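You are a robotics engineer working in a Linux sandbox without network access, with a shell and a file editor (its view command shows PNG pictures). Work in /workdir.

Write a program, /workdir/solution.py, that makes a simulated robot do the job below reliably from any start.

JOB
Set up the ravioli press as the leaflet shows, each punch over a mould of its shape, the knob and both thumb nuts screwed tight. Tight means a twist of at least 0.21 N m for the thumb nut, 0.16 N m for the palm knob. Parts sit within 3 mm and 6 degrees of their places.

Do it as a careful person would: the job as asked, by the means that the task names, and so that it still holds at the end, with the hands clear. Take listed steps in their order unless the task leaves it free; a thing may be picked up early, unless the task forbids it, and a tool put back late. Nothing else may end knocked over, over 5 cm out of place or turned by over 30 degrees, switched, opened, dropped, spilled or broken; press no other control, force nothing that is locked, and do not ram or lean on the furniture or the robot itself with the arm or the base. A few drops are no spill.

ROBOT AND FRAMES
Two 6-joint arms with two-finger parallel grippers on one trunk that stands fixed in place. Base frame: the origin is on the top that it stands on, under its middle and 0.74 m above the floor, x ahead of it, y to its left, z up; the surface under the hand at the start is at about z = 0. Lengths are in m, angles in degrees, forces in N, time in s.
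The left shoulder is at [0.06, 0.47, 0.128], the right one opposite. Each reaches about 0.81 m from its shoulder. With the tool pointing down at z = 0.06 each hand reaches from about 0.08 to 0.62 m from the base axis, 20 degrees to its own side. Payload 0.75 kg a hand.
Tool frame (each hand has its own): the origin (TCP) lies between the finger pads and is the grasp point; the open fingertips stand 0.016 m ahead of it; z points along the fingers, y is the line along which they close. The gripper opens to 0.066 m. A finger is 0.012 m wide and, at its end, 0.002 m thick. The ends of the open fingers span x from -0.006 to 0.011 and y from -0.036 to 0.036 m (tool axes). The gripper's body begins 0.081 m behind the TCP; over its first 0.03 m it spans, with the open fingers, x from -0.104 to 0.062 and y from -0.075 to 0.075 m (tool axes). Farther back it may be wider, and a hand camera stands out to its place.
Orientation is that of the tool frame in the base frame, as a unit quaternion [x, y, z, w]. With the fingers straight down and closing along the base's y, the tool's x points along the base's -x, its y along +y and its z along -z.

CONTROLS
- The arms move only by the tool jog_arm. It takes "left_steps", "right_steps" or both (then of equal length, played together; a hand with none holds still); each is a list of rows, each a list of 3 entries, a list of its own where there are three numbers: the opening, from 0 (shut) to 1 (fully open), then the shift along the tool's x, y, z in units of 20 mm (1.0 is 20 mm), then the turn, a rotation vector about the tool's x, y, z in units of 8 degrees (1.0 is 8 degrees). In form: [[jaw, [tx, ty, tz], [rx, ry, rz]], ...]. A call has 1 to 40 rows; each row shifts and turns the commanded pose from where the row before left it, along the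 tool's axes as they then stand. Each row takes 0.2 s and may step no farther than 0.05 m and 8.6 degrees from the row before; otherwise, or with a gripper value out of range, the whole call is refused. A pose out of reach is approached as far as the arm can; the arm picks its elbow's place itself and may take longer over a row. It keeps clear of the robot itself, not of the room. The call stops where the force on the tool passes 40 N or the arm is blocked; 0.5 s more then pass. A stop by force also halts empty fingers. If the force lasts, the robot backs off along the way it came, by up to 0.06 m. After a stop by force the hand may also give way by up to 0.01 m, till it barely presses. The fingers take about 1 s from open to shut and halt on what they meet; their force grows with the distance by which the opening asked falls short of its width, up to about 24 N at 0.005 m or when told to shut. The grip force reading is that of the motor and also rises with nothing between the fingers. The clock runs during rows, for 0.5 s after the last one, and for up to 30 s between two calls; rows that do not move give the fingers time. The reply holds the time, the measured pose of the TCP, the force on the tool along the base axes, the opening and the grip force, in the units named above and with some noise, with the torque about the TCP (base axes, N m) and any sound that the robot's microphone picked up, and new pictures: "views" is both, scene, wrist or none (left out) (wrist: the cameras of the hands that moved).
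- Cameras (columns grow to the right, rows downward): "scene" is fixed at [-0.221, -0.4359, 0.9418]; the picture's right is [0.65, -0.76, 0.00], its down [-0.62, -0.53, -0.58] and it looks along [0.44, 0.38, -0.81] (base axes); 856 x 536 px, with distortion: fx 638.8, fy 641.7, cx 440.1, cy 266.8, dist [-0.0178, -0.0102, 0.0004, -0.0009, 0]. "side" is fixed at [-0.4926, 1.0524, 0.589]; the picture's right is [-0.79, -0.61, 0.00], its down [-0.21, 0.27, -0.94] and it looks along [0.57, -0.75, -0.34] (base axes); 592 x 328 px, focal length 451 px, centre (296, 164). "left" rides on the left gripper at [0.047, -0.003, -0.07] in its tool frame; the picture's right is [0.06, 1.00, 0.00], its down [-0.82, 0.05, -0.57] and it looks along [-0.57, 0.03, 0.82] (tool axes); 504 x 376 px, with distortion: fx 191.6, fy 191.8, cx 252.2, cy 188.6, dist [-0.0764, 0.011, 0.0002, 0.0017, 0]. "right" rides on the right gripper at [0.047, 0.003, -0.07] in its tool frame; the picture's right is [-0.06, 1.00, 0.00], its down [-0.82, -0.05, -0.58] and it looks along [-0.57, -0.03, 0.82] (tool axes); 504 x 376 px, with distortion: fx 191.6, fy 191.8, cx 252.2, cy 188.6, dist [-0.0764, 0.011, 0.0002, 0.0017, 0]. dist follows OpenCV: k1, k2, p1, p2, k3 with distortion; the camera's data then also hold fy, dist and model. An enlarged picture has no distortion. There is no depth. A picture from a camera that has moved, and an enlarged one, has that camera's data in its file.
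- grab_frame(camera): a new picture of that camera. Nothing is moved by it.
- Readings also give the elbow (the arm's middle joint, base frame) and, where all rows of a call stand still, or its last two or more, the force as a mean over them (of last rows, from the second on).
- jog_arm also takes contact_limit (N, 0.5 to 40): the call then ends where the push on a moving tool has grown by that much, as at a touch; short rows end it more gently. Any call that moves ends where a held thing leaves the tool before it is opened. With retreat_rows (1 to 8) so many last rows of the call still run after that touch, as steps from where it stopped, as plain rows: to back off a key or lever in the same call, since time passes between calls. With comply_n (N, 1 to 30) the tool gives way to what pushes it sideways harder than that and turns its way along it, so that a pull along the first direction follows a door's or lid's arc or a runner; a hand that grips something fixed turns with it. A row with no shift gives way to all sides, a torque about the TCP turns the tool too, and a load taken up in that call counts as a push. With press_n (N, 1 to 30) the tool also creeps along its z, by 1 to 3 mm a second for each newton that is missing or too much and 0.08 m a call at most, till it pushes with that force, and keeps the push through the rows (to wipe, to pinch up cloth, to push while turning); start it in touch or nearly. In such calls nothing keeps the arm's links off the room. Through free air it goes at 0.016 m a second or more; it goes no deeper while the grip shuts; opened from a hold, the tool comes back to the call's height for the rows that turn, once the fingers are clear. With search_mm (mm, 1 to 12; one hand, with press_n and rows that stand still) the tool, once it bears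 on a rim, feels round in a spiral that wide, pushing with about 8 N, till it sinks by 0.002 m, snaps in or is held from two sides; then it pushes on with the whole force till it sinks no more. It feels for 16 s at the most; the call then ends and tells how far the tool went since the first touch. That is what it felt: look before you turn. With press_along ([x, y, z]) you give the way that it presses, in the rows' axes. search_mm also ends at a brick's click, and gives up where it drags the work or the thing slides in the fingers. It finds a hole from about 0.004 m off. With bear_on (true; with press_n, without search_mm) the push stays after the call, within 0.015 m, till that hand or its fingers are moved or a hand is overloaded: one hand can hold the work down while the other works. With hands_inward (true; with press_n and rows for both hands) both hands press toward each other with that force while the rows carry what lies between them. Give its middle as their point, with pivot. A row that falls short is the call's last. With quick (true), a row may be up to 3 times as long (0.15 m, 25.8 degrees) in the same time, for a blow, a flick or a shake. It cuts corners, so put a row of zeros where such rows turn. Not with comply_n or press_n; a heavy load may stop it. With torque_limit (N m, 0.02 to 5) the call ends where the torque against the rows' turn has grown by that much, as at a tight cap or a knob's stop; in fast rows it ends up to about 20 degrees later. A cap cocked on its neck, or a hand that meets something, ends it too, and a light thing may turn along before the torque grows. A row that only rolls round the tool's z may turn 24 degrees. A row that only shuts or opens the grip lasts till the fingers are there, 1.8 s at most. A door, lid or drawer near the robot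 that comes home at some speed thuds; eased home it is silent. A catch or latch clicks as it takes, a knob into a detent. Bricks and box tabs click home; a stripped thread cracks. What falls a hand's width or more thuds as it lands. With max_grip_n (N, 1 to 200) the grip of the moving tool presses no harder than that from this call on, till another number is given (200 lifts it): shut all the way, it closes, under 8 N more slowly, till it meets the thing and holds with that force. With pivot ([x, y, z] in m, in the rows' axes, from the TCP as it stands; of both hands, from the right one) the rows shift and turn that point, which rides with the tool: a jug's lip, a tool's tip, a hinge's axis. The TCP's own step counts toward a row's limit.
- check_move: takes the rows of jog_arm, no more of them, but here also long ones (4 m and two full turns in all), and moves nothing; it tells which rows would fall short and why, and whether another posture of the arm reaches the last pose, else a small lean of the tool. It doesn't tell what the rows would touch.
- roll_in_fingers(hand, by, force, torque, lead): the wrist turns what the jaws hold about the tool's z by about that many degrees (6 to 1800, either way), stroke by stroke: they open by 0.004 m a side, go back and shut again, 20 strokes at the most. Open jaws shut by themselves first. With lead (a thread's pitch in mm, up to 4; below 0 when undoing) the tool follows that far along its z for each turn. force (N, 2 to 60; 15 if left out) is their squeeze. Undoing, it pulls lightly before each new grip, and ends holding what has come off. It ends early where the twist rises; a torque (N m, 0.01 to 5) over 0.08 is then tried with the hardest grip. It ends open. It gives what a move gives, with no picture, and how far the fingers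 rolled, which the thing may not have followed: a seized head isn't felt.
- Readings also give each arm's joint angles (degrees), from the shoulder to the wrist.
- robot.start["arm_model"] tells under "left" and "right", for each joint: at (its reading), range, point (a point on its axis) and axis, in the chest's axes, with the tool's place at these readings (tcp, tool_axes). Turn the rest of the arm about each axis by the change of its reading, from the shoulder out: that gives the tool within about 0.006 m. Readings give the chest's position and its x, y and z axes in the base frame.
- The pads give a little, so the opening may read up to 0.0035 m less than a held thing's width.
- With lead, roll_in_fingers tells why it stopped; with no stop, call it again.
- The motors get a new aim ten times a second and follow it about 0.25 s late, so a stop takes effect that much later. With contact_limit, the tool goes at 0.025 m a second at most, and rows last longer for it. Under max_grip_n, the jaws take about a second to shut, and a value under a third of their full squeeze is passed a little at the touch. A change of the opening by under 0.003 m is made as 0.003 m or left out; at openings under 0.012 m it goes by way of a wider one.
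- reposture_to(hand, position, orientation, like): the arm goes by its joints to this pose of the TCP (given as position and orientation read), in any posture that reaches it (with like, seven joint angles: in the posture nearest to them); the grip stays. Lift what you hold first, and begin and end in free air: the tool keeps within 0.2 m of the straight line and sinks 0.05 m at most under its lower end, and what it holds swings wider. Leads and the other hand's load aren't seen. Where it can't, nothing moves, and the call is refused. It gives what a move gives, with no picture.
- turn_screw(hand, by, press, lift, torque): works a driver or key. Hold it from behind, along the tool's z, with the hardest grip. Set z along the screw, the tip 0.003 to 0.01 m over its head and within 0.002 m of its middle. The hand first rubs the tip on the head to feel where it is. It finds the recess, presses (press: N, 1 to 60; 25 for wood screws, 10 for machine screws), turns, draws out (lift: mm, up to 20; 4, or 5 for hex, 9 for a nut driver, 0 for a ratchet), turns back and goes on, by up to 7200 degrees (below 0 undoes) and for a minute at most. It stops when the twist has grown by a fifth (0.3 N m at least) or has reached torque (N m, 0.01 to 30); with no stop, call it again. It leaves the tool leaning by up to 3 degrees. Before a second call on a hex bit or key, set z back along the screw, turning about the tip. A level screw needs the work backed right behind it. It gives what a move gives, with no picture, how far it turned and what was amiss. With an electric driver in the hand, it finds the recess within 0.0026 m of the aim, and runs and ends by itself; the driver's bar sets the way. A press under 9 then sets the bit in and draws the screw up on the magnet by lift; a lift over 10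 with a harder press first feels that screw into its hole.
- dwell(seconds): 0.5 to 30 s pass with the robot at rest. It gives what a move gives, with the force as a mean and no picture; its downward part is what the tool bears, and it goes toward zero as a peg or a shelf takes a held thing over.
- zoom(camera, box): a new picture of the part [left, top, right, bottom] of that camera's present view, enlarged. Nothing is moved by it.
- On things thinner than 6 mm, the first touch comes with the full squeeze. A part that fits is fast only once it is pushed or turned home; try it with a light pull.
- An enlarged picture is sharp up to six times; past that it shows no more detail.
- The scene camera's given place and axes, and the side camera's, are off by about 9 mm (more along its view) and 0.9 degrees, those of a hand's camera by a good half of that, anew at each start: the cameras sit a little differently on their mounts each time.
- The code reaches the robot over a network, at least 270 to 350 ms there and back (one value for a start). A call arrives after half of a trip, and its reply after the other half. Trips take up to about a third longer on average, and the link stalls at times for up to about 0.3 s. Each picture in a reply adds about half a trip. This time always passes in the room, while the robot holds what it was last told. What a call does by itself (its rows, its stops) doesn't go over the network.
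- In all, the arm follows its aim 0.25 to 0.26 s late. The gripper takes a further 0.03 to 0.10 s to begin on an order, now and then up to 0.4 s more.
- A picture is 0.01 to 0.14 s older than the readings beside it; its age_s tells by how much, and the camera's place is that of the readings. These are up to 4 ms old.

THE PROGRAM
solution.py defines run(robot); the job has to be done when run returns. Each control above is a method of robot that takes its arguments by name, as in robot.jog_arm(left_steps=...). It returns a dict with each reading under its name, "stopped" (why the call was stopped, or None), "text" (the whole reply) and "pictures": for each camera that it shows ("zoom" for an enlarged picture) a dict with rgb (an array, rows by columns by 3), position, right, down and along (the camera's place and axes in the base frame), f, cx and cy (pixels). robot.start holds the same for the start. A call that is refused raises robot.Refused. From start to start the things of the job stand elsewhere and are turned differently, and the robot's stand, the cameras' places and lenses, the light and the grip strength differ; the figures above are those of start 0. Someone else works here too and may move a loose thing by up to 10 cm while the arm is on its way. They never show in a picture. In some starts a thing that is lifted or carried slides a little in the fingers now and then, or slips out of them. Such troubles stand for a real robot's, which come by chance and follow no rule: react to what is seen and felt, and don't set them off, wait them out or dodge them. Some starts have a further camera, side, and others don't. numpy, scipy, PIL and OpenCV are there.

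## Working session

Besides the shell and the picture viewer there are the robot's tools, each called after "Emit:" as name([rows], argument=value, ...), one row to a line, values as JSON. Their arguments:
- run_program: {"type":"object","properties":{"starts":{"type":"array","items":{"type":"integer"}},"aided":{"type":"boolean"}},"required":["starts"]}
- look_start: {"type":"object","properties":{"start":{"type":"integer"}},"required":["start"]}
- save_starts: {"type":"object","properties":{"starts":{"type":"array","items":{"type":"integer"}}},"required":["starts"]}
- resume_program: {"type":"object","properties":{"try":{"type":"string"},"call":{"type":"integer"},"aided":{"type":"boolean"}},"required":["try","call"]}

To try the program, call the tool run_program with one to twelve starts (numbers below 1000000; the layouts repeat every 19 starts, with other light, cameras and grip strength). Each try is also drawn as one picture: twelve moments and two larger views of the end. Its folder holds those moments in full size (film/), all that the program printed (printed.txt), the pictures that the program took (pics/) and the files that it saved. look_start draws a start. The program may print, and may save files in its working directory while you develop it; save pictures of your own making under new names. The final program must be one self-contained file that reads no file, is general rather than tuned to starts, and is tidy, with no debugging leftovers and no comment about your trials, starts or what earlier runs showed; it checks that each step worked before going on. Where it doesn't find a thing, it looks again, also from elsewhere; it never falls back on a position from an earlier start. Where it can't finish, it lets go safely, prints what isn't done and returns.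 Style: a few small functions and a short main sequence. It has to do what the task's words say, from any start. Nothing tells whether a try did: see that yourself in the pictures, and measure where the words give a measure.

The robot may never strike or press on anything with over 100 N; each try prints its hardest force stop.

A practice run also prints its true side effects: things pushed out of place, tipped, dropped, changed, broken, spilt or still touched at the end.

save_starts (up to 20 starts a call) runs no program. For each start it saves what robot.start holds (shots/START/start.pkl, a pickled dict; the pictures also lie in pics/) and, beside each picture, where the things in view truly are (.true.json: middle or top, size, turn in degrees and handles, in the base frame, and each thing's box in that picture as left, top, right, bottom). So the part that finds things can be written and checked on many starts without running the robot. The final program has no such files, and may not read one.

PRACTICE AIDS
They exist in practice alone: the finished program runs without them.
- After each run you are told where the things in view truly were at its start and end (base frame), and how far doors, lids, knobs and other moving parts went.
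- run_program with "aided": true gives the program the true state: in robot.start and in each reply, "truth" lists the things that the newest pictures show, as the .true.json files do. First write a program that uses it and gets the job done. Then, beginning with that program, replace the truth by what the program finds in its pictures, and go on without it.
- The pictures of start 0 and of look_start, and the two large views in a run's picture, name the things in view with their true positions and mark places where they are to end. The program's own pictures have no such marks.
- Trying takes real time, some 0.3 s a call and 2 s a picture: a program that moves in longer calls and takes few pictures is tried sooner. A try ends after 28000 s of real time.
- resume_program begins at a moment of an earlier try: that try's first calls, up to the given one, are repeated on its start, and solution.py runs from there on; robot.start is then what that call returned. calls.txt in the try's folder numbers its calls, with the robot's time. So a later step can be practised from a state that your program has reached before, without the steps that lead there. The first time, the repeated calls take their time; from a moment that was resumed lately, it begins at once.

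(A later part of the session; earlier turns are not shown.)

View /workdir/out/t.png

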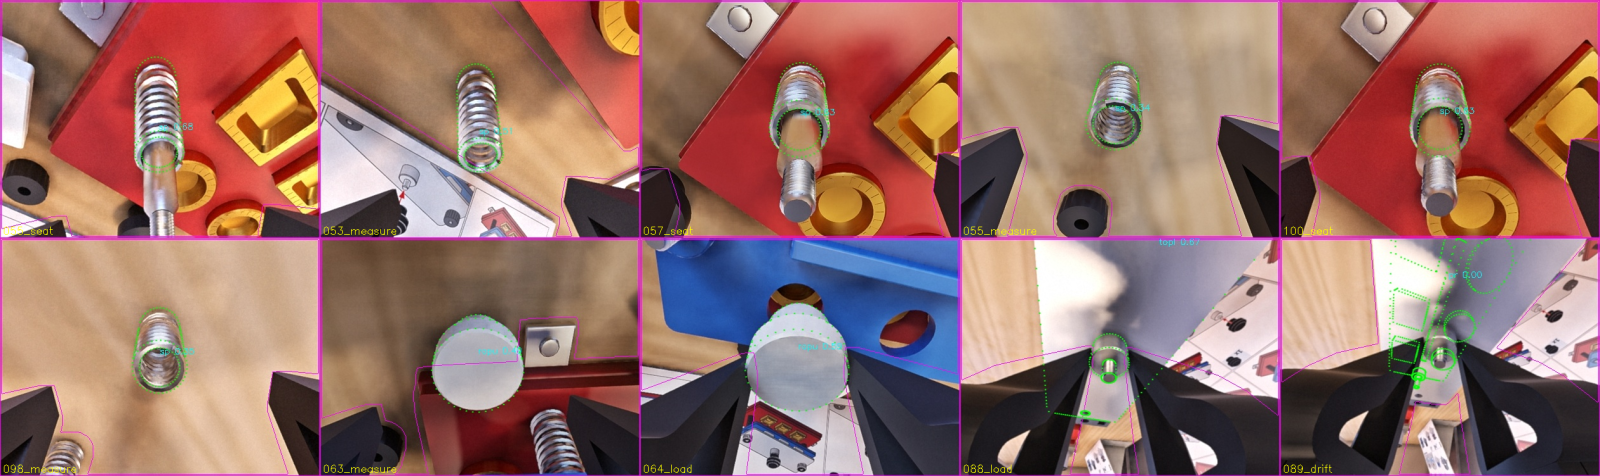

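```bash
cd /workdir; wc -l src/*.py; cat src/p1*.py src/p2*.py
```

```text
  113 src/p1_geometry.py
  137 src/p2_things.py
  164 src/p3_vision.py
  197 src/p4_arm.py
  129 src/p5_bench.py
  184 src/p6_handling.py
   80 src/p7_job.py
 1004 total
"""Sets up the ravioli press, guided by the two hand cameras.

Lengths are in mm and angles in degrees. A pose is a 4 x 4 matrix in the base frame.
"""
from collections import namedtuple
from dataclasses import dataclass
from functools import cached_property
from itertools import product

import cv2
import numpy as np
from numpy.linalg import inv, norm
from scipy.optimize import least_squares
from scipy.spatial.transform import Rotation
import sys; sys.path.insert(0, '/workdir/dev'); import dbg  #D


class Setback(Exception):
    """A step did not work out."""


# ---------------------------------------------------------------- geometry

def motion(twist):
    """The pose for a rotation vector and a shift, given as six numbers."""
    pose = np.eye(4)
    pose[:3, :3] = cv2.Rodrigues(np.radians(np.array(twist[:3], float)))[0]
    pose[:3, 3] = twist[3:]
    return pose


def twist_of(pose):
    return np.r_[Rotation.from_matrix(pose[:3, :3]).as_rotvec(degrees=True), pose[:3, 3]]


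def at(x=0, y=0, z=0):
    return motion((0, 0, 0, x, y, z))


def turn(x=0, y=0, z=0):
    return motion((x, y, z, 0, 0, 0))


def apply(pose, points):
    return np.asarray(points) @ pose[:3, :3].T + pose[:3, 3]


def tilt_of(pose):
    return np.degrees(np.arccos(np.clip(pose[2, 2], -1, 1)))


class Block:
    """An upright prism with rounded corners whose sides are drawn in by `insets` at its `levels`.

    A block with a single level stands for the rim of a hole.
    """

    def __init__(self, half, corner, levels, insets=0, middle=(0, 0)):
        self.core, self.corner, self.middle = np.ones(2) * half - corner, corner, middle
        self.levels, self.insets = levels, np.ones(len(levels)) * insets
        self.solid = len(levels) > 1
        points, normals = [], []
        for angle in range(0, 360, 45 if self.core.any() else 9):
            normal = turn(z=angle)[:2, 0].round(9)
            along = normal[::-1] * (-1, 1) * self.core * (angle % 90 == 0)
            count = 1 if not along.any() else 10 if norm(along) < 35 else 30
            for share in np.linspace(-1, 1, count + 2)[1:-1]:
                points.append(middle + np.sign(normal) * self.core + normal * corner + share * along)
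                normals.append(normal)
        normals = np.array(normals)
        self.rings = np.array([np.c_[points - normals * inset, np.full(len(points), z)]
                               for z, inset in zip(levels, self.insets)])
        self.tangents = np.c_[-normals[:, 1], normals[:, 0], np.zeros(len(points))]
        slopes = np.degrees(np.arctan2(np.diff(self.insets), np.diff(levels)))
        self.sharp = np.diff(np.r_[-90, slopes, 90])[:, None] > 40

    def shifted(self, x, y, z):
        return Block(self.core + self.corner, self.corner, np.add(self.levels, z), self.insets,
                     np.add(self.middle, (x, y)))

    def distance(self, points):
        """Roughly how far the points lie outside the block (negative inside)."""
        x, y = (abs(points[..., axis] - self.middle[axis]) - self.core[axis] for axis in (0, 1))
        z = points[..., 2]
        aside = (np.hypot(np.maximum(x, 0), np.maximum(y, 0)) + np.minimum(np.maximum(x, y), 0)
                 - self.corner + np.interp(z, self.levels, self.insets))
        return np.maximum(aside, np.maximum(self.levels[0] - z, z - self.levels[-1]))

    def edges(self, eye):
        """Points on the creases and outlines that face the eye, and the edges' directions there."""
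        ups = np.diff(self.rings, axis=0)
        facing = (np.cross(self.tangents, ups) * (eye - self.rings[:-1])).sum(2)
        front = np.vstack([eye[2] < self.rings[0, :, 2], facing > 0, eye[2] > self.rings[-1, :, 2]])
        level, spot = np.nonzero(np.where(self.sharp, front[:-1] | front[1:], front[:-1] ^ front[1:]))
        outline = np.zeros(facing.shape, bool)
        for beside in np.roll(facing, 1, axis=1), np.roll(facing, -1, axis=1):
            bend = self.tangents[:, :2].all(1) if self.core.any() else abs(facing) < abs(beside)
            outline |= (facing * beside < 0) & bend & (ups[..., 2] > 2)
        shares = np.linspace(.1, .9, 4 if self.levels[-1] - self.levels[0] < 30 else 16)
        sides = [(self.rings[:-1] + share * ups)[outline] for share in shares]
        return (np.vstack([self.rings[level, spot], *sides]),
                np.vstack([self.tangents[spot], *[ups[outline]] * len(shares)]))

    def hides(self, points, eye):
        rays = eye - points
        heights = np.linspace(self.levels[0] + .4, self.levels[-1] - .4, 10)
        share = (heights - points[:, 2:]) / rays[:, 2:]
        inside = self.distance(points[:, None] + share[..., None] * rays[:, None]) < -.3
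        return (inside & (share > 0) & (share < 1)).any(1)


def disc(radius, levels, insets=0, middle=(0, 0)):
    return Block(radius, radius, levels, insets, middle)
# ---------------------------------------------------------------- the things on the bench

# symmetry: the turn after which it looks the same (0 if round); tilts: the ways it can lie;
# pinch: how high the fingertips take it; width: how thick it is there.
Kind = namedtuple('Kind', 'name colour symmetry tilts pinch width blocks')

ROUND_ROW = [(31, y) for y in (-62, 0, 62)]
SQUARE_ROW = [(-31, y) for y in (-62, 0, 62)]
POSTS = [(0, -113), (0, 113)]

PRESS = Kind('press', 'red', 360, [0], None, None, [
    Block((67, 134), 3, (8, 22)), Block((67.8, 135.1), 3, (0, 8)),
    *[disc(22.3, [22], middle=place) for place in ROUND_ROW],
    *[Block(21.35, .5, [22], middle=place) for place in SQUARE_ROW],
    *[disc(6, (22, 94, 101), (0, 0, 2), place) for place in POSTS],
    *[disc(3.9, (101, 115.5), middle=place) for place in POSTS]])
ROUND_MOULD = Kind('round mould', 'gold', 0, [0, 90, 180], 12, 44, [
    disc(22.15, (0, 2.5, 19, 20), (2, 0, 0, 1)), disc(15.6, [20])])
SQUARE_MOULD = Kind('square mould', 'gold', 90, [0, 90, 180], 12, 42, [
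    Block(21.15, 2, (0, 2.5, 19, 20), (2, 0, 0, 1)), Block(14.9, 4, [20])])
SPRING = Kind('spring', 'wire', 0, [0, 90], 40, 19, [disc(9.5, (0, 50)), disc(7, [50])])
CARRIER = Kind('carrier', 'blue', 360, [0], 16, 8, [
    Block((56, 128), 6, (0, 9.7)), Block((3.8, 69.6), .5, (9.7, 20.2)),
    *[disc(14.2, [9.7], middle=place) for place in ROUND_ROW],
    *[Block(13.3, .5, [9.7], middle=place) for place in SQUARE_ROW],
    *[disc(12, (9.7, 22), middle=place) for place in POSTS],
    *[disc(6.2, [22], middle=place) for place in POSTS]])
ROUND_PUNCH = Kind('round punch', 'white', 0, [0, 74, 180], 33, 38, [
    disc(19, (26.7, 38)), disc(13.9, (0, 6.4, 26.7), (4.5, 0, 0))])
SQUARE_PUNCH = Kind('square punch', 'white', 90, [0, 74, 180], 33, 36, [
    Block(18, 2, (26.7, 38)), Block(12.8, 2, (0, 6.4, 26.7), (4.5, 0, 0))])
PLATE = Kind('top plate', 'steel', 180, [0], 13, 27.5, [
    Block((52, 128), 8, (0, 5)), disc(13.7, (5, 24)), disc(4.5, (24, 37)),
    *[disc(6.3, [5], middle=place) for place in POSTS]])
NUT = Kind('thumb nut', 'black', 0, [0, 90], 7, 28.6, [disc(14.35, (0, 16)), disc(4.3, [16])])
KNOB = Kind('knob', 'black', 0, [0, 90, 180], 25, 44, [
    disc(22, (19.2, 31.3, 37.5), (0, 0, 6)), disc(14, (0, 19.2))])
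RACK = Kind('rack', 'grey', 180, [0], None, None, [Block((60.3, 92.3), 4, (0, 28))])
TRAY = Kind('tray', 'red', 90, [0], None, None, [Block(92, 10, (0, 25))])


@dataclass(eq=False)
class Thing:
    kind: Kind
    pose: np.ndarray
    score: float = 1

    @cached_property
    def hulls(self):
        return [apply(self.pose, np.vstack(block.rings)) for block in self.kind.blocks if block.solid]

    @cached_property
    def points(self):
        return np.vstack(self.hulls)

    @cached_property
    def bounds(self):
        return np.array([self.points.min(0), self.points.max(0)])

    @cached_property
    def centre(self):
        return self.bounds.mean(0)

    @cached_property
    def radius(self):
        return norm(self.points - self.centre, axis=1).max()

    def moved(self, by):
        return Thing(self.kind, by @ self.pose, self.score)

    def distance(self, points):
        points = apply(inv(self.pose), points)
        return np.min([block.distance(points) for block in self.kind.blocks if block.solid], axis=0)

    def hides(self, points, eye):
        points, eye = apply(inv(self.pose), points), apply(inv(self.pose), eye)
        return np.any([block.hides(points, eye) for block in self.kind.blocks if block.solid], axis=0)

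    def edges(self, eye):
        """Points on the edges that the eye sees, and the edges' directions there."""
        edges = [block.edges(apply(inv(self.pose), eye)) for block in self.kind.blocks]
        points, directions = map(np.vstack, zip(*edges))
        points, directions = apply(self.pose, points), directions @ self.pose[:3, :3].T
        seen = ~self.hides(points, eye)
        return points[seen], directions[seen]


def lying(kind, x, y, yaw, tilt=0):
    """The thing as it would rest on the bench with its centre over (x, y)."""
    thing = Thing(kind, turn(y=tilt))
    rest = at(-thing.centre[0], 0, -thing.points[:, 2].min()) @ thing.pose
    return Thing(kind, at(x, y) @ turn(z=yaw) @ rest)


def fixture(pose, *blocks):
    """Something to keep clear of."""
    return Thing(Kind('fixture', None, 360, [], None, None, blocks), pose)


def fixtures(press):
    """The robot's own mast and feet, and the press's lugs and the leaflet leaning behind it."""
    return [fixture(turn(y=-16), disc(30, (0, 700))),
            fixture(at(), disc(55, (0, 40, 100), (0, 0, 15))),
            *[fixture(at(60, y), disc(112, (0, 8)), disc(75, (8, 160))) for y in (-470, 470)],
            fixture(press.pose, Block((12, 158), 1, (0, 6))),
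            fixture(press.pose @ at(153) @ turn(y=30), Block((100, 215), 1, (0, 300), middle=(100, 0)))]


def frustum(first, second, count):
    """A lattice of points between two rectangles, each given as (x0, x1, y0, y1, z)."""
    return np.array([(x, y, z) for x0, x1, y0, y1, z in np.linspace(first, second, count[2])
                     for x, y in product(np.linspace(x0, x1, count[0]), np.linspace(y0, y1, count[1]))])


OPEN = 66
FINGER = np.vstack([frustum((-1.5, 8.5, 0, 2, 16), (-22, 24, 2, 21, -36), (3, 2, 10)),
                    frustum((-25, 25, 3, 22, -44), (-25, 25, 3, 22, -72), (5, 2, 3))])
PALM = np.vstack([frustum((-25, 25, -75, 75, -81), (-25, 25, -75, 75, -115), (4, 11, 2)),
                  frustum((-100, -50, -24, 24, -95), (-108, -50, -24, 24, -150), (4, 4, 2)),
                  frustum((40, 66, -14, 14, -66), (40, 66, -14, 14, -95), (3, 3, 2)),
                  frustum((-35, 35, -35, 35, -150), (-35, 35, -35, 35, -230), (2, 2, 3))])


def fingers(width):
    return [(FINGER + (0, width / 2, 0)) * (1, side, 1) for side in (1, -1)]


def hand_points(width):
    return np.vstack([*fingers(min(width, OPEN)), PALM])


def gaps(points, things):
    """How far each point is from the bench and from the nearest of the things (up to 40)."""
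    low, high = points.min(0) - 40, points.max(0) + 40
    return np.min([np.minimum(points[:, 2], 40)] + [
        thing.distance(points) for thing in things
        if (thing.bounds[0] < high).all() and (thing.bounds[1] > low).all()], axis=0)
```

```bash
cd /workdir; cat src/p3*.py
```

```text
# ---------------------------------------------------------------- seeing

class View:
    """An enlarged picture of a hand camera, with the pose that the camera truly had."""

    def __init__(self, picture, pose, covers):
        self.args = picture, pose, covers; dbg.keep(self)  #D
        self.rgb = picture['rgb'].astype(np.float32)
        self.lab = cv2.GaussianBlur(cv2.cvtColor(self.rgb / 255, cv2.COLOR_RGB2Lab), (0, 0), .7)
        self.focal, self.centre = picture['f'], np.array([picture['cx'], picture['cy']])
        self.pose, self.eye = pose, pose[:3, 3]
        self.blind = np.ones(self.rgb.shape[:2], np.float32)
        self.blind[3:-3, 3:-3] = 0
        self.ignore(covers)

    def project(self, points):
        local = (points - self.eye) @ self.pose[:3, :3]
        return local[..., :2] / np.maximum(local[..., 2:], 5) * self.focal + self.centre

    def ground(self, pixel, z):
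        ray = self.pose[:3, :3] @ np.r_[(pixel - self.centre) / self.focal, 1]
        return self.eye + ray * (z - self.eye[2]) / ray[2]

    def outline(self, hulls):
        mask = np.zeros_like(self.blind)
        for hull in hulls:
            fill(mask, self.project(hull))
        return mask

    def ignore(self, hulls):
        margin = 2 * round(self.focal / 80) + 1
        self.blind = np.maximum(self.blind, cv2.dilate(self.outline(hulls), np.ones((margin, margin))))

    def nearest_edges(self, pixels, normals, reach):
        """How far along each normal the picture has an edge, and how clear it is (0 to 1)."""
        steps = np.arange(-reach - 1, reach + 1.01, .5)
        line = pixels[:, None] + steps[:, None] * normals[:, None]
        profile = sum(sample(self.lab, line + normals[:, None, ::-1] * (aside, -aside))
                      for aside in (-1.5, 0, 1.5)) / 3
        slope = norm(profile[:, 2:] - profile[:, :-2], axis=2)
        before, here, after, steps = slope[:, :-2], slope[:, 1:-1], slope[:, 2:], steps[2:-2]
        merit = (here >= before) * (here > after) * np.sqrt(here) * np.exp(-(steps / reach) ** 2)
        best = np.arange(len(merit)), merit.argmax(1)
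        between = (before - after)[best] / 4 / np.minimum((before - 2 * here + after)[best], -1e-6)
        found = merit[best] > 0
        return steps[best[1]] + between * found, np.clip(here[best] / 3 - .3, 0, 1) * found


def fill(mask, pixels):
    cv2.fillConvexPoly(mask, cv2.convexHull(pixels.astype(np.int32)), 1)


def sample(image, pixels):
    pixels = np.array(pixels - .5, np.float32, ndmin=3)
    return cv2.remap(image, pixels, None, cv2.INTER_LINEAR, borderMode=cv2.BORDER_REPLICATE)


def fit(view, thing, doubt, reaches=(10, 7, 5, 3, 2, 2), behind=None):
    """Moves a thing, within the doubt about its pose, until its edges lie on the picture's.

    Its score is then the share of its edges that were found.
    """
    doubt, pivot, moved = np.array(doubt, float), at(*thing.centre), np.zeros(6)
    if thing.kind is SPRING:  # a coil has too many edges to tell its tilt and height by
        doubt[[0, 1, 5]] = .01
    nudges = [pivot @ motion(twist) @ inv(pivot) for twist in np.diag(doubt) / 1000]
    fitted = thing
    for reach in reaches:
        points, directions = fitted.edges(view.eye)
        pixels = view.project(points)
        normals = (view.project(points + directions / 100) - pixels)[:, ::-1] * (1, -1)
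        normals /= norm(normals, axis=1)[:, None] + 1e-12
        offsets, weights = view.nearest_edges(pixels, normals, reach)
        seen = sample(view.blind, pixels)[0] == 0
        if behind:
            seen &= ~behind.hides(points, view.eye)
        effect = 1000 * np.array([((view.project(apply(nudge, points)) - pixels) * normals).sum(1)
                                  for nudge in nudges])
        misses = offsets
        for scale in np.maximum(reach / 2 * .7 ** np.arange(8), max(.4, reach / 8)):
            weighted = effect * seen * weights / (1 + (misses / scale) ** 2) ** 2
            step = np.linalg.solve(weighted @ effect.T + np.eye(6), weighted @ offsets - moved)
            misses = offsets - step @ effect
        moved += step
        score = (seen & (weights > .3) & (abs(misses) < 1)).sum() / max(seen.sum(), .4 * len(seen))
        fitted = Thing(thing.kind, pivot @ motion(moved * doubt) @ inv(pivot) @ thing.pose, score)
    return fitted


def votes_for(view, colour):
    """+1 where the picture has the colour, judged against the bench's wood, -1 where not."""
    levels = np.log(cv2.GaussianBlur(view.rgb, (0, 0), 1) + 8)
    red, green, blue = np.moveaxis(levels, 2, 0)
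    wood = (abs(red - green - .22) < .15) & (abs(green - blue - .27) < .17) & (green > 4.4)
    wood = np.median(levels[wood], axis=0) if wood.mean() > .03 else np.log([203, 166, 130])
    red, green, blue = np.moveaxis(levels - wood, 2, 0)
    neutral = (blue - red - np.clip(green, -.5, .3) / 2 > .16) & (blue - red < .9)
    grain = (int(4 * view.focal / view.eye[2]) | 1,) * 2
    masks = {'red': (red + blue - 2 * green > .33) & (red - green > .1),
             'gold': blue - green - .3 * green < -.15,
             'blue': blue - red > .85,
             'white': neutral & (green > -.2),
             'steel': neutral,
             'wire': neutral | (cv2.blur(abs(green - cv2.blur(green, grain)), grain) > .09),
             'grey': neutral & (green < .1),
             'black': neutral & (green < -.3)}
    return (2 * masks[colour].astype(np.float32) - 1) * (1 - view.blind)


def guesses(view, votes, kind, pixel):
    """For each way to lie, the pose near a pixel in which the outline covers most votes."""
    for tilt in kind.tilts:
        first = lying(kind, 0, 0, 0, tilt)
        middle, half = view.ground(pixel, first.centre[2]), 40 if first.radius > 50 else 20
        cell = 1.3 * first.radius / half
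        grid = middle + cell * np.mgrid[-2 * half:2 * half, -2 * half:2 * half, :1].T[0]
        patch, rated = sample(votes, view.project(grid)), []
        for yaw in range(0, 360 if tilt % 180 else max(kind.symmetry, 1), 4 if half > 20 else 12):
            thing = Thing(kind, at(*middle[:2]) @ turn(z=yaw) @ first.pose)
            shape = np.zeros((2 * half, 2 * half), np.float32)
            for rays in (hull - view.eye for hull in thing.hulls):
                cast = (view.eye - middle) + rays * (middle - view.eye)[2] / rays[:, 2:]
                fill(shape, cast[:, :2] / cell + half + .5)
            shape -= .5 * (cv2.dilate(shape, np.ones((5, 5))) - shape)
            _, cover, _, corner = cv2.minMaxLoc(cv2.matchTemplate(patch, shape, cv2.TM_CCORR))
            rated.append((cover, yaw, at(*np.subtract(corner, half) * cell) @ thing.pose))
        yield Thing(kind, max(rated)[2])
        if kind.symmetry == 360:
            yield Thing(kind, max(rated)[2] @ turn(z=180))


def agreement(view, votes, thing):
    """The share of a thing's outline that has its colour, less that of a band round it."""
    inside = view.outline(thing.hulls)
    whole = cv2.contourArea(cv2.convexHull(view.project(thing.points).astype(np.float32)))
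    band = cv2.dilate(inside, np.ones((int(whole ** .5 / 3) | 1,) * 2)) - inside
    return ((inside * (votes > 0)).sum() / max((inside * abs(votes)).sum(), .7 * min(whole, inside.size / 6))
            - .6 * (band * (votes > 0)).sum() / ((band * abs(votes)).sum() + 1))


def candidates(view, kind, wanted):
    """Poses in which a thing of this kind may lie at the wanted places, rated by edges and colour."""
    votes = votes_for(view, kind.colour)
    size = lying(kind, 0, 0, 0).radius * view.focal / view.eye[2]
    density = cv2.GaussianBlur(np.maximum(votes, 0), (0, 0), size / 4)
    while density.max() > .4:
        pixel = np.array(cv2.minMaxLoc(density)[3])
        cv2.circle(density, pixel, int(size * 1.2), 0, -1)
        for thing in guesses(view, votes, kind, pixel) if wanted(view.ground(pixel, 10)) else ():
            if agreement(view, votes, thing) > .25:
                thing = fit(view, thing, (2, 2, 6, 10, 10, 1), (8, 5, 3, 2, 2))
                thing.score *= agreement(view, votes, thing) * (.8 if tilt_of(thing.pose) > 135 else 1)
                yield thing


def recognise(views, kinds, wanted):
    """The things that best explain the pictures."""
    rated = [(thing, view) for view in views for kind in kinds for thing in candidates(view, kind, wanted)]
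    found = []
    for thing, view in sorted(rated, key=lambda pair: -pair[0].score):
        explained = view.outline([hull for other in found for hull in other.hulls])
        if thing.score > .3 and explained[view.outline(thing.hulls) > 0].mean() < .4:
            found.append(thing)
    return found
```

```bash
cd /workdir; cat src/p4*.py
```

```text
# ---------------------------------------------------------------- the arms

UPPER_ARM, FOREARM, HAND = 305.85, 300, 199.75
REACH = 601
DOWN = turn(y=180)
PINCH = np.array([3, 0, 12])  # in the tool: where the fingertips hold a thing
GAZE = np.array([-.2, 0, .98])  # in the tool: the middle of what the camera sees past the fingers


def forward(joints):
    """The tool's pose from the shoulder."""
    waist, shoulder, elbow, forearm, wrist, roll = joints
    return (turn(z=waist) @ turn(y=shoulder) @ at(z=UPPER_ARM) @ turn(y=elbow) @ at(z=FOREARM)
            @ turn(z=forearm) @ turn(y=wrist) @ turn(z=roll) @ at(z=HAND))


def inverse(pose):
    """The joint angles for a pose from the shoulder, or for the nearest one in reach."""
    x, y, z = pose[:3, 3] - HAND * pose[:3, 2]
    span = np.clip(norm((x, y, z)), 50, REACH)
    elbow = np.arccos((span ** 2 - UPPER_ARM ** 2 - FOREARM ** 2) / (2 * UPPER_ARM * FOREARM))
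    shoulder = (np.arctan2(np.hypot(x, y), z)
                - np.arctan2(FOREARM * np.sin(elbow), UPPER_ARM + FOREARM * np.cos(elbow)))
    waist, shoulder, elbow = np.degrees([np.arctan2(y, x), shoulder, elbow])
    rest = turn(y=-shoulder - elbow) @ turn(z=-waist) @ pose
    return np.r_[waist, shoulder, elbow, np.degrees(np.arctan2(rest[1, 2], rest[0, 2])),
                 tilt_of(rest), np.degrees(np.arctan2(rest[2, 1], -rest[2, 0]))]


def row(start, end, width):
    step = twist_of(inv(start) @ end).round(7)
    return [width / OPEN, list(step[3:] / 20), list(step[:3] / 8)]


def lead(joints, ways):
    """How far the motors' aim must lead joints that turn these ways, for weight and friction."""
    reach = norm(forward(joints)[:2, 3])
    return ways * (.05, .15 + reach / 700, .3, 0, .08, 0) + (0, 1.1 - reach / 300, 0, 0, 0, 0)


def upright_line(pose, rise):
    """Poses straight up from a pose, in steps that are short at first."""
    return [at(z=z ** 1.5) @ pose for z in np.linspace(0, rise ** (2 / 3), int(np.ceil(rise ** (2 / 3) / 3)) + 1)]


def camera_pose(picture):
    axes = Rotation.from_matrix(np.array([picture['right'], picture['down'], picture['along']]).T)
    return motion(np.r_[axes.as_rotvec(degrees=True), np.array(picture['position']) * 1000])


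class Arm:
    """One arm. `joints` and `aim` are as its motors read them; poses are as they truly are."""

    def __init__(self, robot, hand):
        self.robot, self.hand = robot, hand
        self.side = 1 if hand == 'left' else -1
        self.shoulder = at(60, 470 * self.side, 128)
        self.errors = np.zeros(12)  # of the six joints and of the camera's pose
        self.sightings = []
        self.note(robot.start)
        self.lens = robot.start['pictures'][hand]
        self.mount = inv(self.reading) @ camera_pose(self.lens)
        self.aim, self.opening = self.joints, OPEN
        self.ways, self.bias = np.zeros(6), np.zeros(6)  # how the joints last turned; their further lead
        self.load = None  # the thing in the hand, posed in the tool's frame

    def note(self, reply):
        self.reply = reply
        self.reading = motion(np.r_[Rotation.from_quat(reply[self.hand + '_orientation']).as_rotvec(degrees=True),
                                    np.array(reply[self.hand + '_position']) * 1000])
        self.joints = inverse(inv(self.shoulder) @ self.reading)
        self.width = reply[self.hand + '_gripper_width'] * 1000

    def pose_at(self, joints):
        return self.shoulder @ forward(joints + self.errors[:6])

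    def joints_for(self, pose):
        return inverse(inv(self.shoulder) @ pose) - self.errors[:6]

    def camera(self, joints):
        return self.pose_at(joints) @ self.mount @ motion(self.errors[6:])

    @property
    def pose(self):
        return self.pose_at(self.joints)

    def ease(self, pose):
        """By how many degrees the joints stay within their working range (negative: they don't)."""
        joints = self.joints_for(pose)
        return min(np.r_[joints - (-140, -60, 16, -100, 12, -165), (140, 80, 160, 100, 120, 165) - joints])

    def play(self, path, rest=0, **options):
        """Takes the aim through a list of joint angles."""
        poses = [forward(self.aim)]
        for joints in path:
            count, most = 1, 8.3 if (joints - self.aim)[:5].any() else 23.5
            while True:
                leg = [forward(between) for between in np.linspace(self.aim, joints, count + 1)]
                steps = np.array([twist_of(inv(a) @ b) for a, b in zip(leg, leg[1:])])
                excess = max(norm(steps[:, :3], axis=1).max() / most, norm(steps[:, 3:], axis=1).max() / 35)
                if excess <= 1:
                    break
                count = int(count * excess) + 1
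            poses, self.aim = poses + leg[1:], joints
        poses += poses[-1:] * rest
        rows = [row(a, b, self.opening) for a, b in zip(poses, poses[1:])]
        for first in range(0, len(rows), 40):
            self.note(self.robot.jog_arm(**{self.hand + '_steps': rows[first:first + 40]}, **options))
            dbg.raw(self, len(rows))  #D
            if self.reply['stopped']:
                self.aim = self.joints
                raise Setback(self.reply['stopped'])

    def grip(self, width):
        self.opening = min(width, OPEN)
        self.play([], rest=2)

    def roll(self, angle, **options):
        self.play([np.r_[self.aim[:5], angle]], **options)

    def follow(self, path):
        """Takes the joints through a list of angles. A slight roll to and fro at the end lets them creep home."""
        aims = [self.aim]
        for before, joints in zip([self.joints, *path], path):
            self.ways = np.where(abs(joints - before) > .15, np.sign(joints - before), self.ways)
            aims.append(joints + lead(joints, self.ways) + self.bias)
        last = aims[-2] - aims[-1]
        slowing = [aims[-1] + last * share * min(1, 25 / (norm(last) + .01)) for share in (.4, .1)]
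        self.play(aims[1:-1] + slowing + [aims[-1] + (0, 0, 0, 0, 0, 1.2), aims[-1]], rest=1)

    def rise(self, by):
        self.follow([self.joints_for(pose) for pose in upright_line(self.pose, by)[1:]])

    def relax(self):
        """Ceases to push on whatever the tool touches."""
        self.ways = np.zeros(6)
        self.play([self.joints + lead(self.joints, self.ways) + self.bias])

    def nudge(self, pose, point=PINCH):
        """A short move. The shoulder sticks, so the tool tips a little about a point if that spares it."""
        surprise = self.aim - self.joints - lead(self.joints, self.ways) - self.bias
        self.bias = self.bias + surprise * (.8, 1, .6, .5, .5, .5)
        joints, pivot = self.joints_for(pose), at(*apply(pose, point)) @ turn(z=self.joints[0])
        tipped = self.joints_for(pivot @ turn(y=-1) @ inv(pivot) @ pose) - joints
        short = self.joints[1] - joints[1]
        self.follow([joints + tipped * short / tipped[1] if abs(short) < abs(tipped[1]) else joints])

    def sink(self, pose, point):
        """Goes straight down to a pose, pushing lightly where it sticks. Returns how far it stayed short."""
        bias, goal, push = self.bias, apply(pose, point)[2], 0
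        short = apply(self.pose, point)[2] - goal
        while short > 1 and push < 18:
            due = max(short - 10, -1)
            self.nudge(at(z=due) @ pose, point)
            short = apply(self.pose, point)[2] - goal
            push = max(0, push + short - due - .5)
            dbg.log('   sink', due, push, apply(self.pose, point) - apply(pose, point), twist_of(self.pose @ inv(pose))[:3], self.reply[self.hand + '_ft_force'][2])  #D
        self.bias = bias
        self.relax()
        return short

    def settle(self, pose, tolerance, point=PINCH):
        """In free air, nudges the tool until a point of it is where the pose puts it."""
        for attempt in range(14):
            miss = apply(self.pose, point) - apply(pose, point)
            dbg.log('   settle', attempt, miss, twist_of(self.pose @ inv(pose))[:3], self.bias, self.ways[1:3])  #D
            askew = twist_of(inv(pose) @ self.pose)[:3]
            if max(norm(miss * (1, 1, .5)) / tolerance, norm(askew * (1, 1, 2.5)) / 1.5) < 1 + (attempt / 10) ** 2:
                return
            self.nudge(pose, point)
        raise Setback('the hand did not get to its place')

    def look(self, points, margin=15):
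        """An enlarged picture that takes in the points and a margin round them."""
        local = apply(inv(self.camera(self.joints)), points)
        local = (local[:, None] + [(margin, margin, 0), (-margin, -margin, 0)]).reshape(-1, 3)
        slopes = np.clip(local[:, :2] / np.maximum(local[:, 2:], 5), -1.5, 1.5)
        slopes /= 1 - self.lens['dist'][0] * (slopes ** 2).sum(1, keepdims=True)
        size = np.array(self.lens['rgb'].shape[1::-1])
        pixels = np.clip(slopes * self.lens['f'] + size / 2, 0, size)
        half = size / 2 * max(*np.ptp(pixels, axis=0) / size, 1 / 5)
        middle = np.clip((pixels.min(0) + pixels.max(0)) / 2, half, size - half)
        box = np.r_[middle - half, middle + half].round().astype(int).tolist()
        picture = self.robot.zoom(camera=self.hand, box=box)['pictures']['zoom']
        self.joints = inverse(inv(self.shoulder) @ camera_pose(picture) @ inv(self.mount))
        return View(picture, self.camera(self.joints),
                    [apply(self.pose, finger) for finger in fingers(self.width)])

    def viewpoint(self, point, distance, yaw=0, lean=0):
        """The most upright pose in reach from which the camera sees the point past the fingers."""
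        x, y, _ = point - self.shoulder[:3, 3]
        for lean in range(lean, 70, 4):
            pose = (at(*point) @ turn(z=np.degrees(np.arctan2(y, x))) @ turn(y=-lean) @ turn(z=yaw)
                    @ DOWN @ at(*-self.mount[:3, 3] - distance * GAZE))
            if self.ease(pose) > 5:
                break
        return pose
```

```bash
cd /workdir; cat src/p5*.py
```

```text
# ---------------------------------------------------------------- getting to know the bench

SEARCH_ORDER = [[TRAY], [CARRIER], [PLATE], [ROUND_MOULD, SQUARE_MOULD], [ROUND_PUNCH, SQUARE_PUNCH],
                [RACK], [NUT, KNOB, SPRING]]


class Bench:
    """The two arms and what is known of the things round them."""

    def __init__(self, robot):
        self.arms = [Arm(robot, 'left'), Arm(robot, 'right')]
        self.press = Thing(PRESS, at(350))
        self.fixed, self.loose = [], []

    def others(self, *but):
        return [thing for thing in [self.press] + self.fixed + self.loose if thing not in but]

    def build_in(self, kind, place):
        blocks = self.press.kind.blocks + [block.shifted(*place) for block in kind.blocks]
        self.press = Thing(PRESS._replace(blocks=blocks), self.press.pose)

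    def holds(self, point):
        return (abs(apply(inv(self.press.pose), point)[:2] - (-60, 10)) < (400, 570)).all()

    def travel(self, arm, pose):
        """Takes a hand to a pose, with the other hand out of its way."""
        other = self.arms[arm is self.arms[0]]
        if other.pose[1, 3] * other.side < 440:
            self.park(other)
        self.cross(arm, pose)

    def cross(self, arm, pose):
        """Takes a hand up, across and down to a pose, no higher than it must go."""
        points = np.vstack([hand_points(arm.width), *([arm.load.points] if arm.load else [])])
        for height in range(80, 340, 20):
            up, down = ([arm.joints_for(step) for step in upright_line(end, max(0, height - end[2, 3]))]
                        for end in (arm.pose, pose))
            way = [apply(arm.pose_at(joints), points) for joints in np.linspace(up[-1], down[-1], 24)]
            if all(step[:, 2].min() > 55 and gaps(step, self.others()).min() > 18 for step in way):
                break
        dbg.log(' travel', arm.hand, height, pose[:3, 3], arm.joints_for(pose))  #D
        arm.follow(up[1:] + down[::-1])

    def park(self, arm):
        self.cross(arm, at(300, 500 * arm.side, 280) @ DOWN)

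    def view(self, point, distance, margin, yaw=0):
        """A picture of what lies round a point, taken by the nearer hand."""
        arm = self.arms[int(point[1] < 0)]
        self.travel(arm, arm.viewpoint(point, distance, yaw))
        return arm.look([point], margin)


def calibrate(arms, press):
    """Fits both arms' errors and the press's place to all sightings of the press."""
    doubt = np.array([1.5, .25, .25, 3, 3, 3, .5, .5, .5, 5, 5, 7])
    marks = [(x, y, 22) for x, y in ROUND_ROW + SQUARE_ROW] + [(x, y, 60) for x, y in POSTS]

    def misfit(values):
        misses = [values[3:]]
        for arm, errors in zip(arms, values[3:].reshape(2, -1)):
            arm.errors = errors * doubt
            for joints, sighting in arm.sightings:
                due = apply(inv(arm.camera(joints)) @ at(*values[:2]) @ turn(z=values[2]), marks)
                seen = apply(sighting, marks)
                miss = 700 * (due / due[:, 2:] - seen / seen[:, 2:])[:, :2].ravel()
                misses.append(miss / (1 + miss @ miss / 3) ** .25)
        return np.concatenate(misses)

    start = np.r_[twist_of(press.pose)[[3, 4, 2]], arms[0].errors / doubt, arms[1].errors / doubt]
    values = least_squares(misfit, start, method='lm', ftol=1e-4).x
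    misfit(values)
    dbg.log('cal', values[:3], misfit(values)[30:].reshape(-1, 16).std(1))  #D
    return Thing(PRESS, at(*values[:2]) @ turn(z=values[2]))


def sight_press(view, expected):
    """The press as a picture shows it."""
    votes = votes_for(view, 'red')
    _, _, stats, centres = cv2.connectedComponentsWithStats((votes > 0).astype(np.uint8))
    starts = [guess for blob in np.argsort(-stats[1:, cv2.CC_STAT_AREA])[:2] + 1
              if stats[blob, cv2.CC_STAT_AREA] > 1500 for guess in guesses(view, votes, PRESS, centres[blob])]
    return max((fit(view, start, (4, 4, 4, 20, 20, 20), (14, 12, 10, 8, 6, 4, 3, 2, 2))
                for start in [expected, *starts]), key=lambda press: press.score)


def find_press(bench):
    """Finds the press; seeing it from many sides also tells where the hands truly are."""
    press = bench.press
    for arm in bench.arms:
        for distance, yaw, lean in [(400, 50, 0), (290, 15, 0), (280, -120, 0), (280, -50, 10), (280, 120, 0),
                                    (260, 55, 22), (400, 40, 36), (340, 70, 8), (300, -90, 16), (320, 30, 20)]:
            bench.travel(arm, arm.viewpoint(apply(press.pose, (0, 10 * arm.side, 22)), distance, yaw * arm.side, lean))
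            view = arm.look(press.points, 15 if arm.sightings else 110)
            seen = sight_press(view, press)
            dbg.draw(view, [seen], 'cal')  #D
            if seen.score > .68:
                arm.sightings.append((arm.joints, inv(view.pose) @ seen.pose))
                press = calibrate(bench.arms, press)
            if len(arm.sightings) == 7:
                break
        if len(arm.sightings) < 4:
            raise Setback('the base of the press was not found')
    bench.press, bench.fixed = press, fixtures(press)


def identify(bench, views, wanted):
    """The loose things that the pictures show at the wanted places."""
    found, known = [], bench.others()
    for kinds in SEARCH_ORDER:
        for view in views:
            view.ignore([hull for thing in known for hull in thing.hulls])
        new = recognise(views, kinds, wanted)
        found, known = found + new, [thing for thing in new if thing.score > .45]
    for view in views: dbg.draw(view, found, 'survey')  #D
    dbg.log('found', *[f'{t.kind.name} {t.centre.round()} t{tilt_of(t.pose):.0f} {t.score:.2f};' for t in found])  #D
    return found


def survey(bench, shift=0):
    """Looks over the whole bench and notes what lies on it."""
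    stations = [(90, 140), (130, 290), (280, 420), (270, 140), (440, 150), (450, 420), (590, 360)]
    views = []
    for side, (x, y) in product((-1, 1), stations):
        point = np.array([x + shift, (y - shift) * side, 0])
        heading = np.degrees(np.arctan2(point[1] - 470 * side, point[0] - 60))
        views.append(bench.view(point, 350, 170, -heading))
    bench.loose = []
    bench.loose = identify(bench, views, bench.holds)
```

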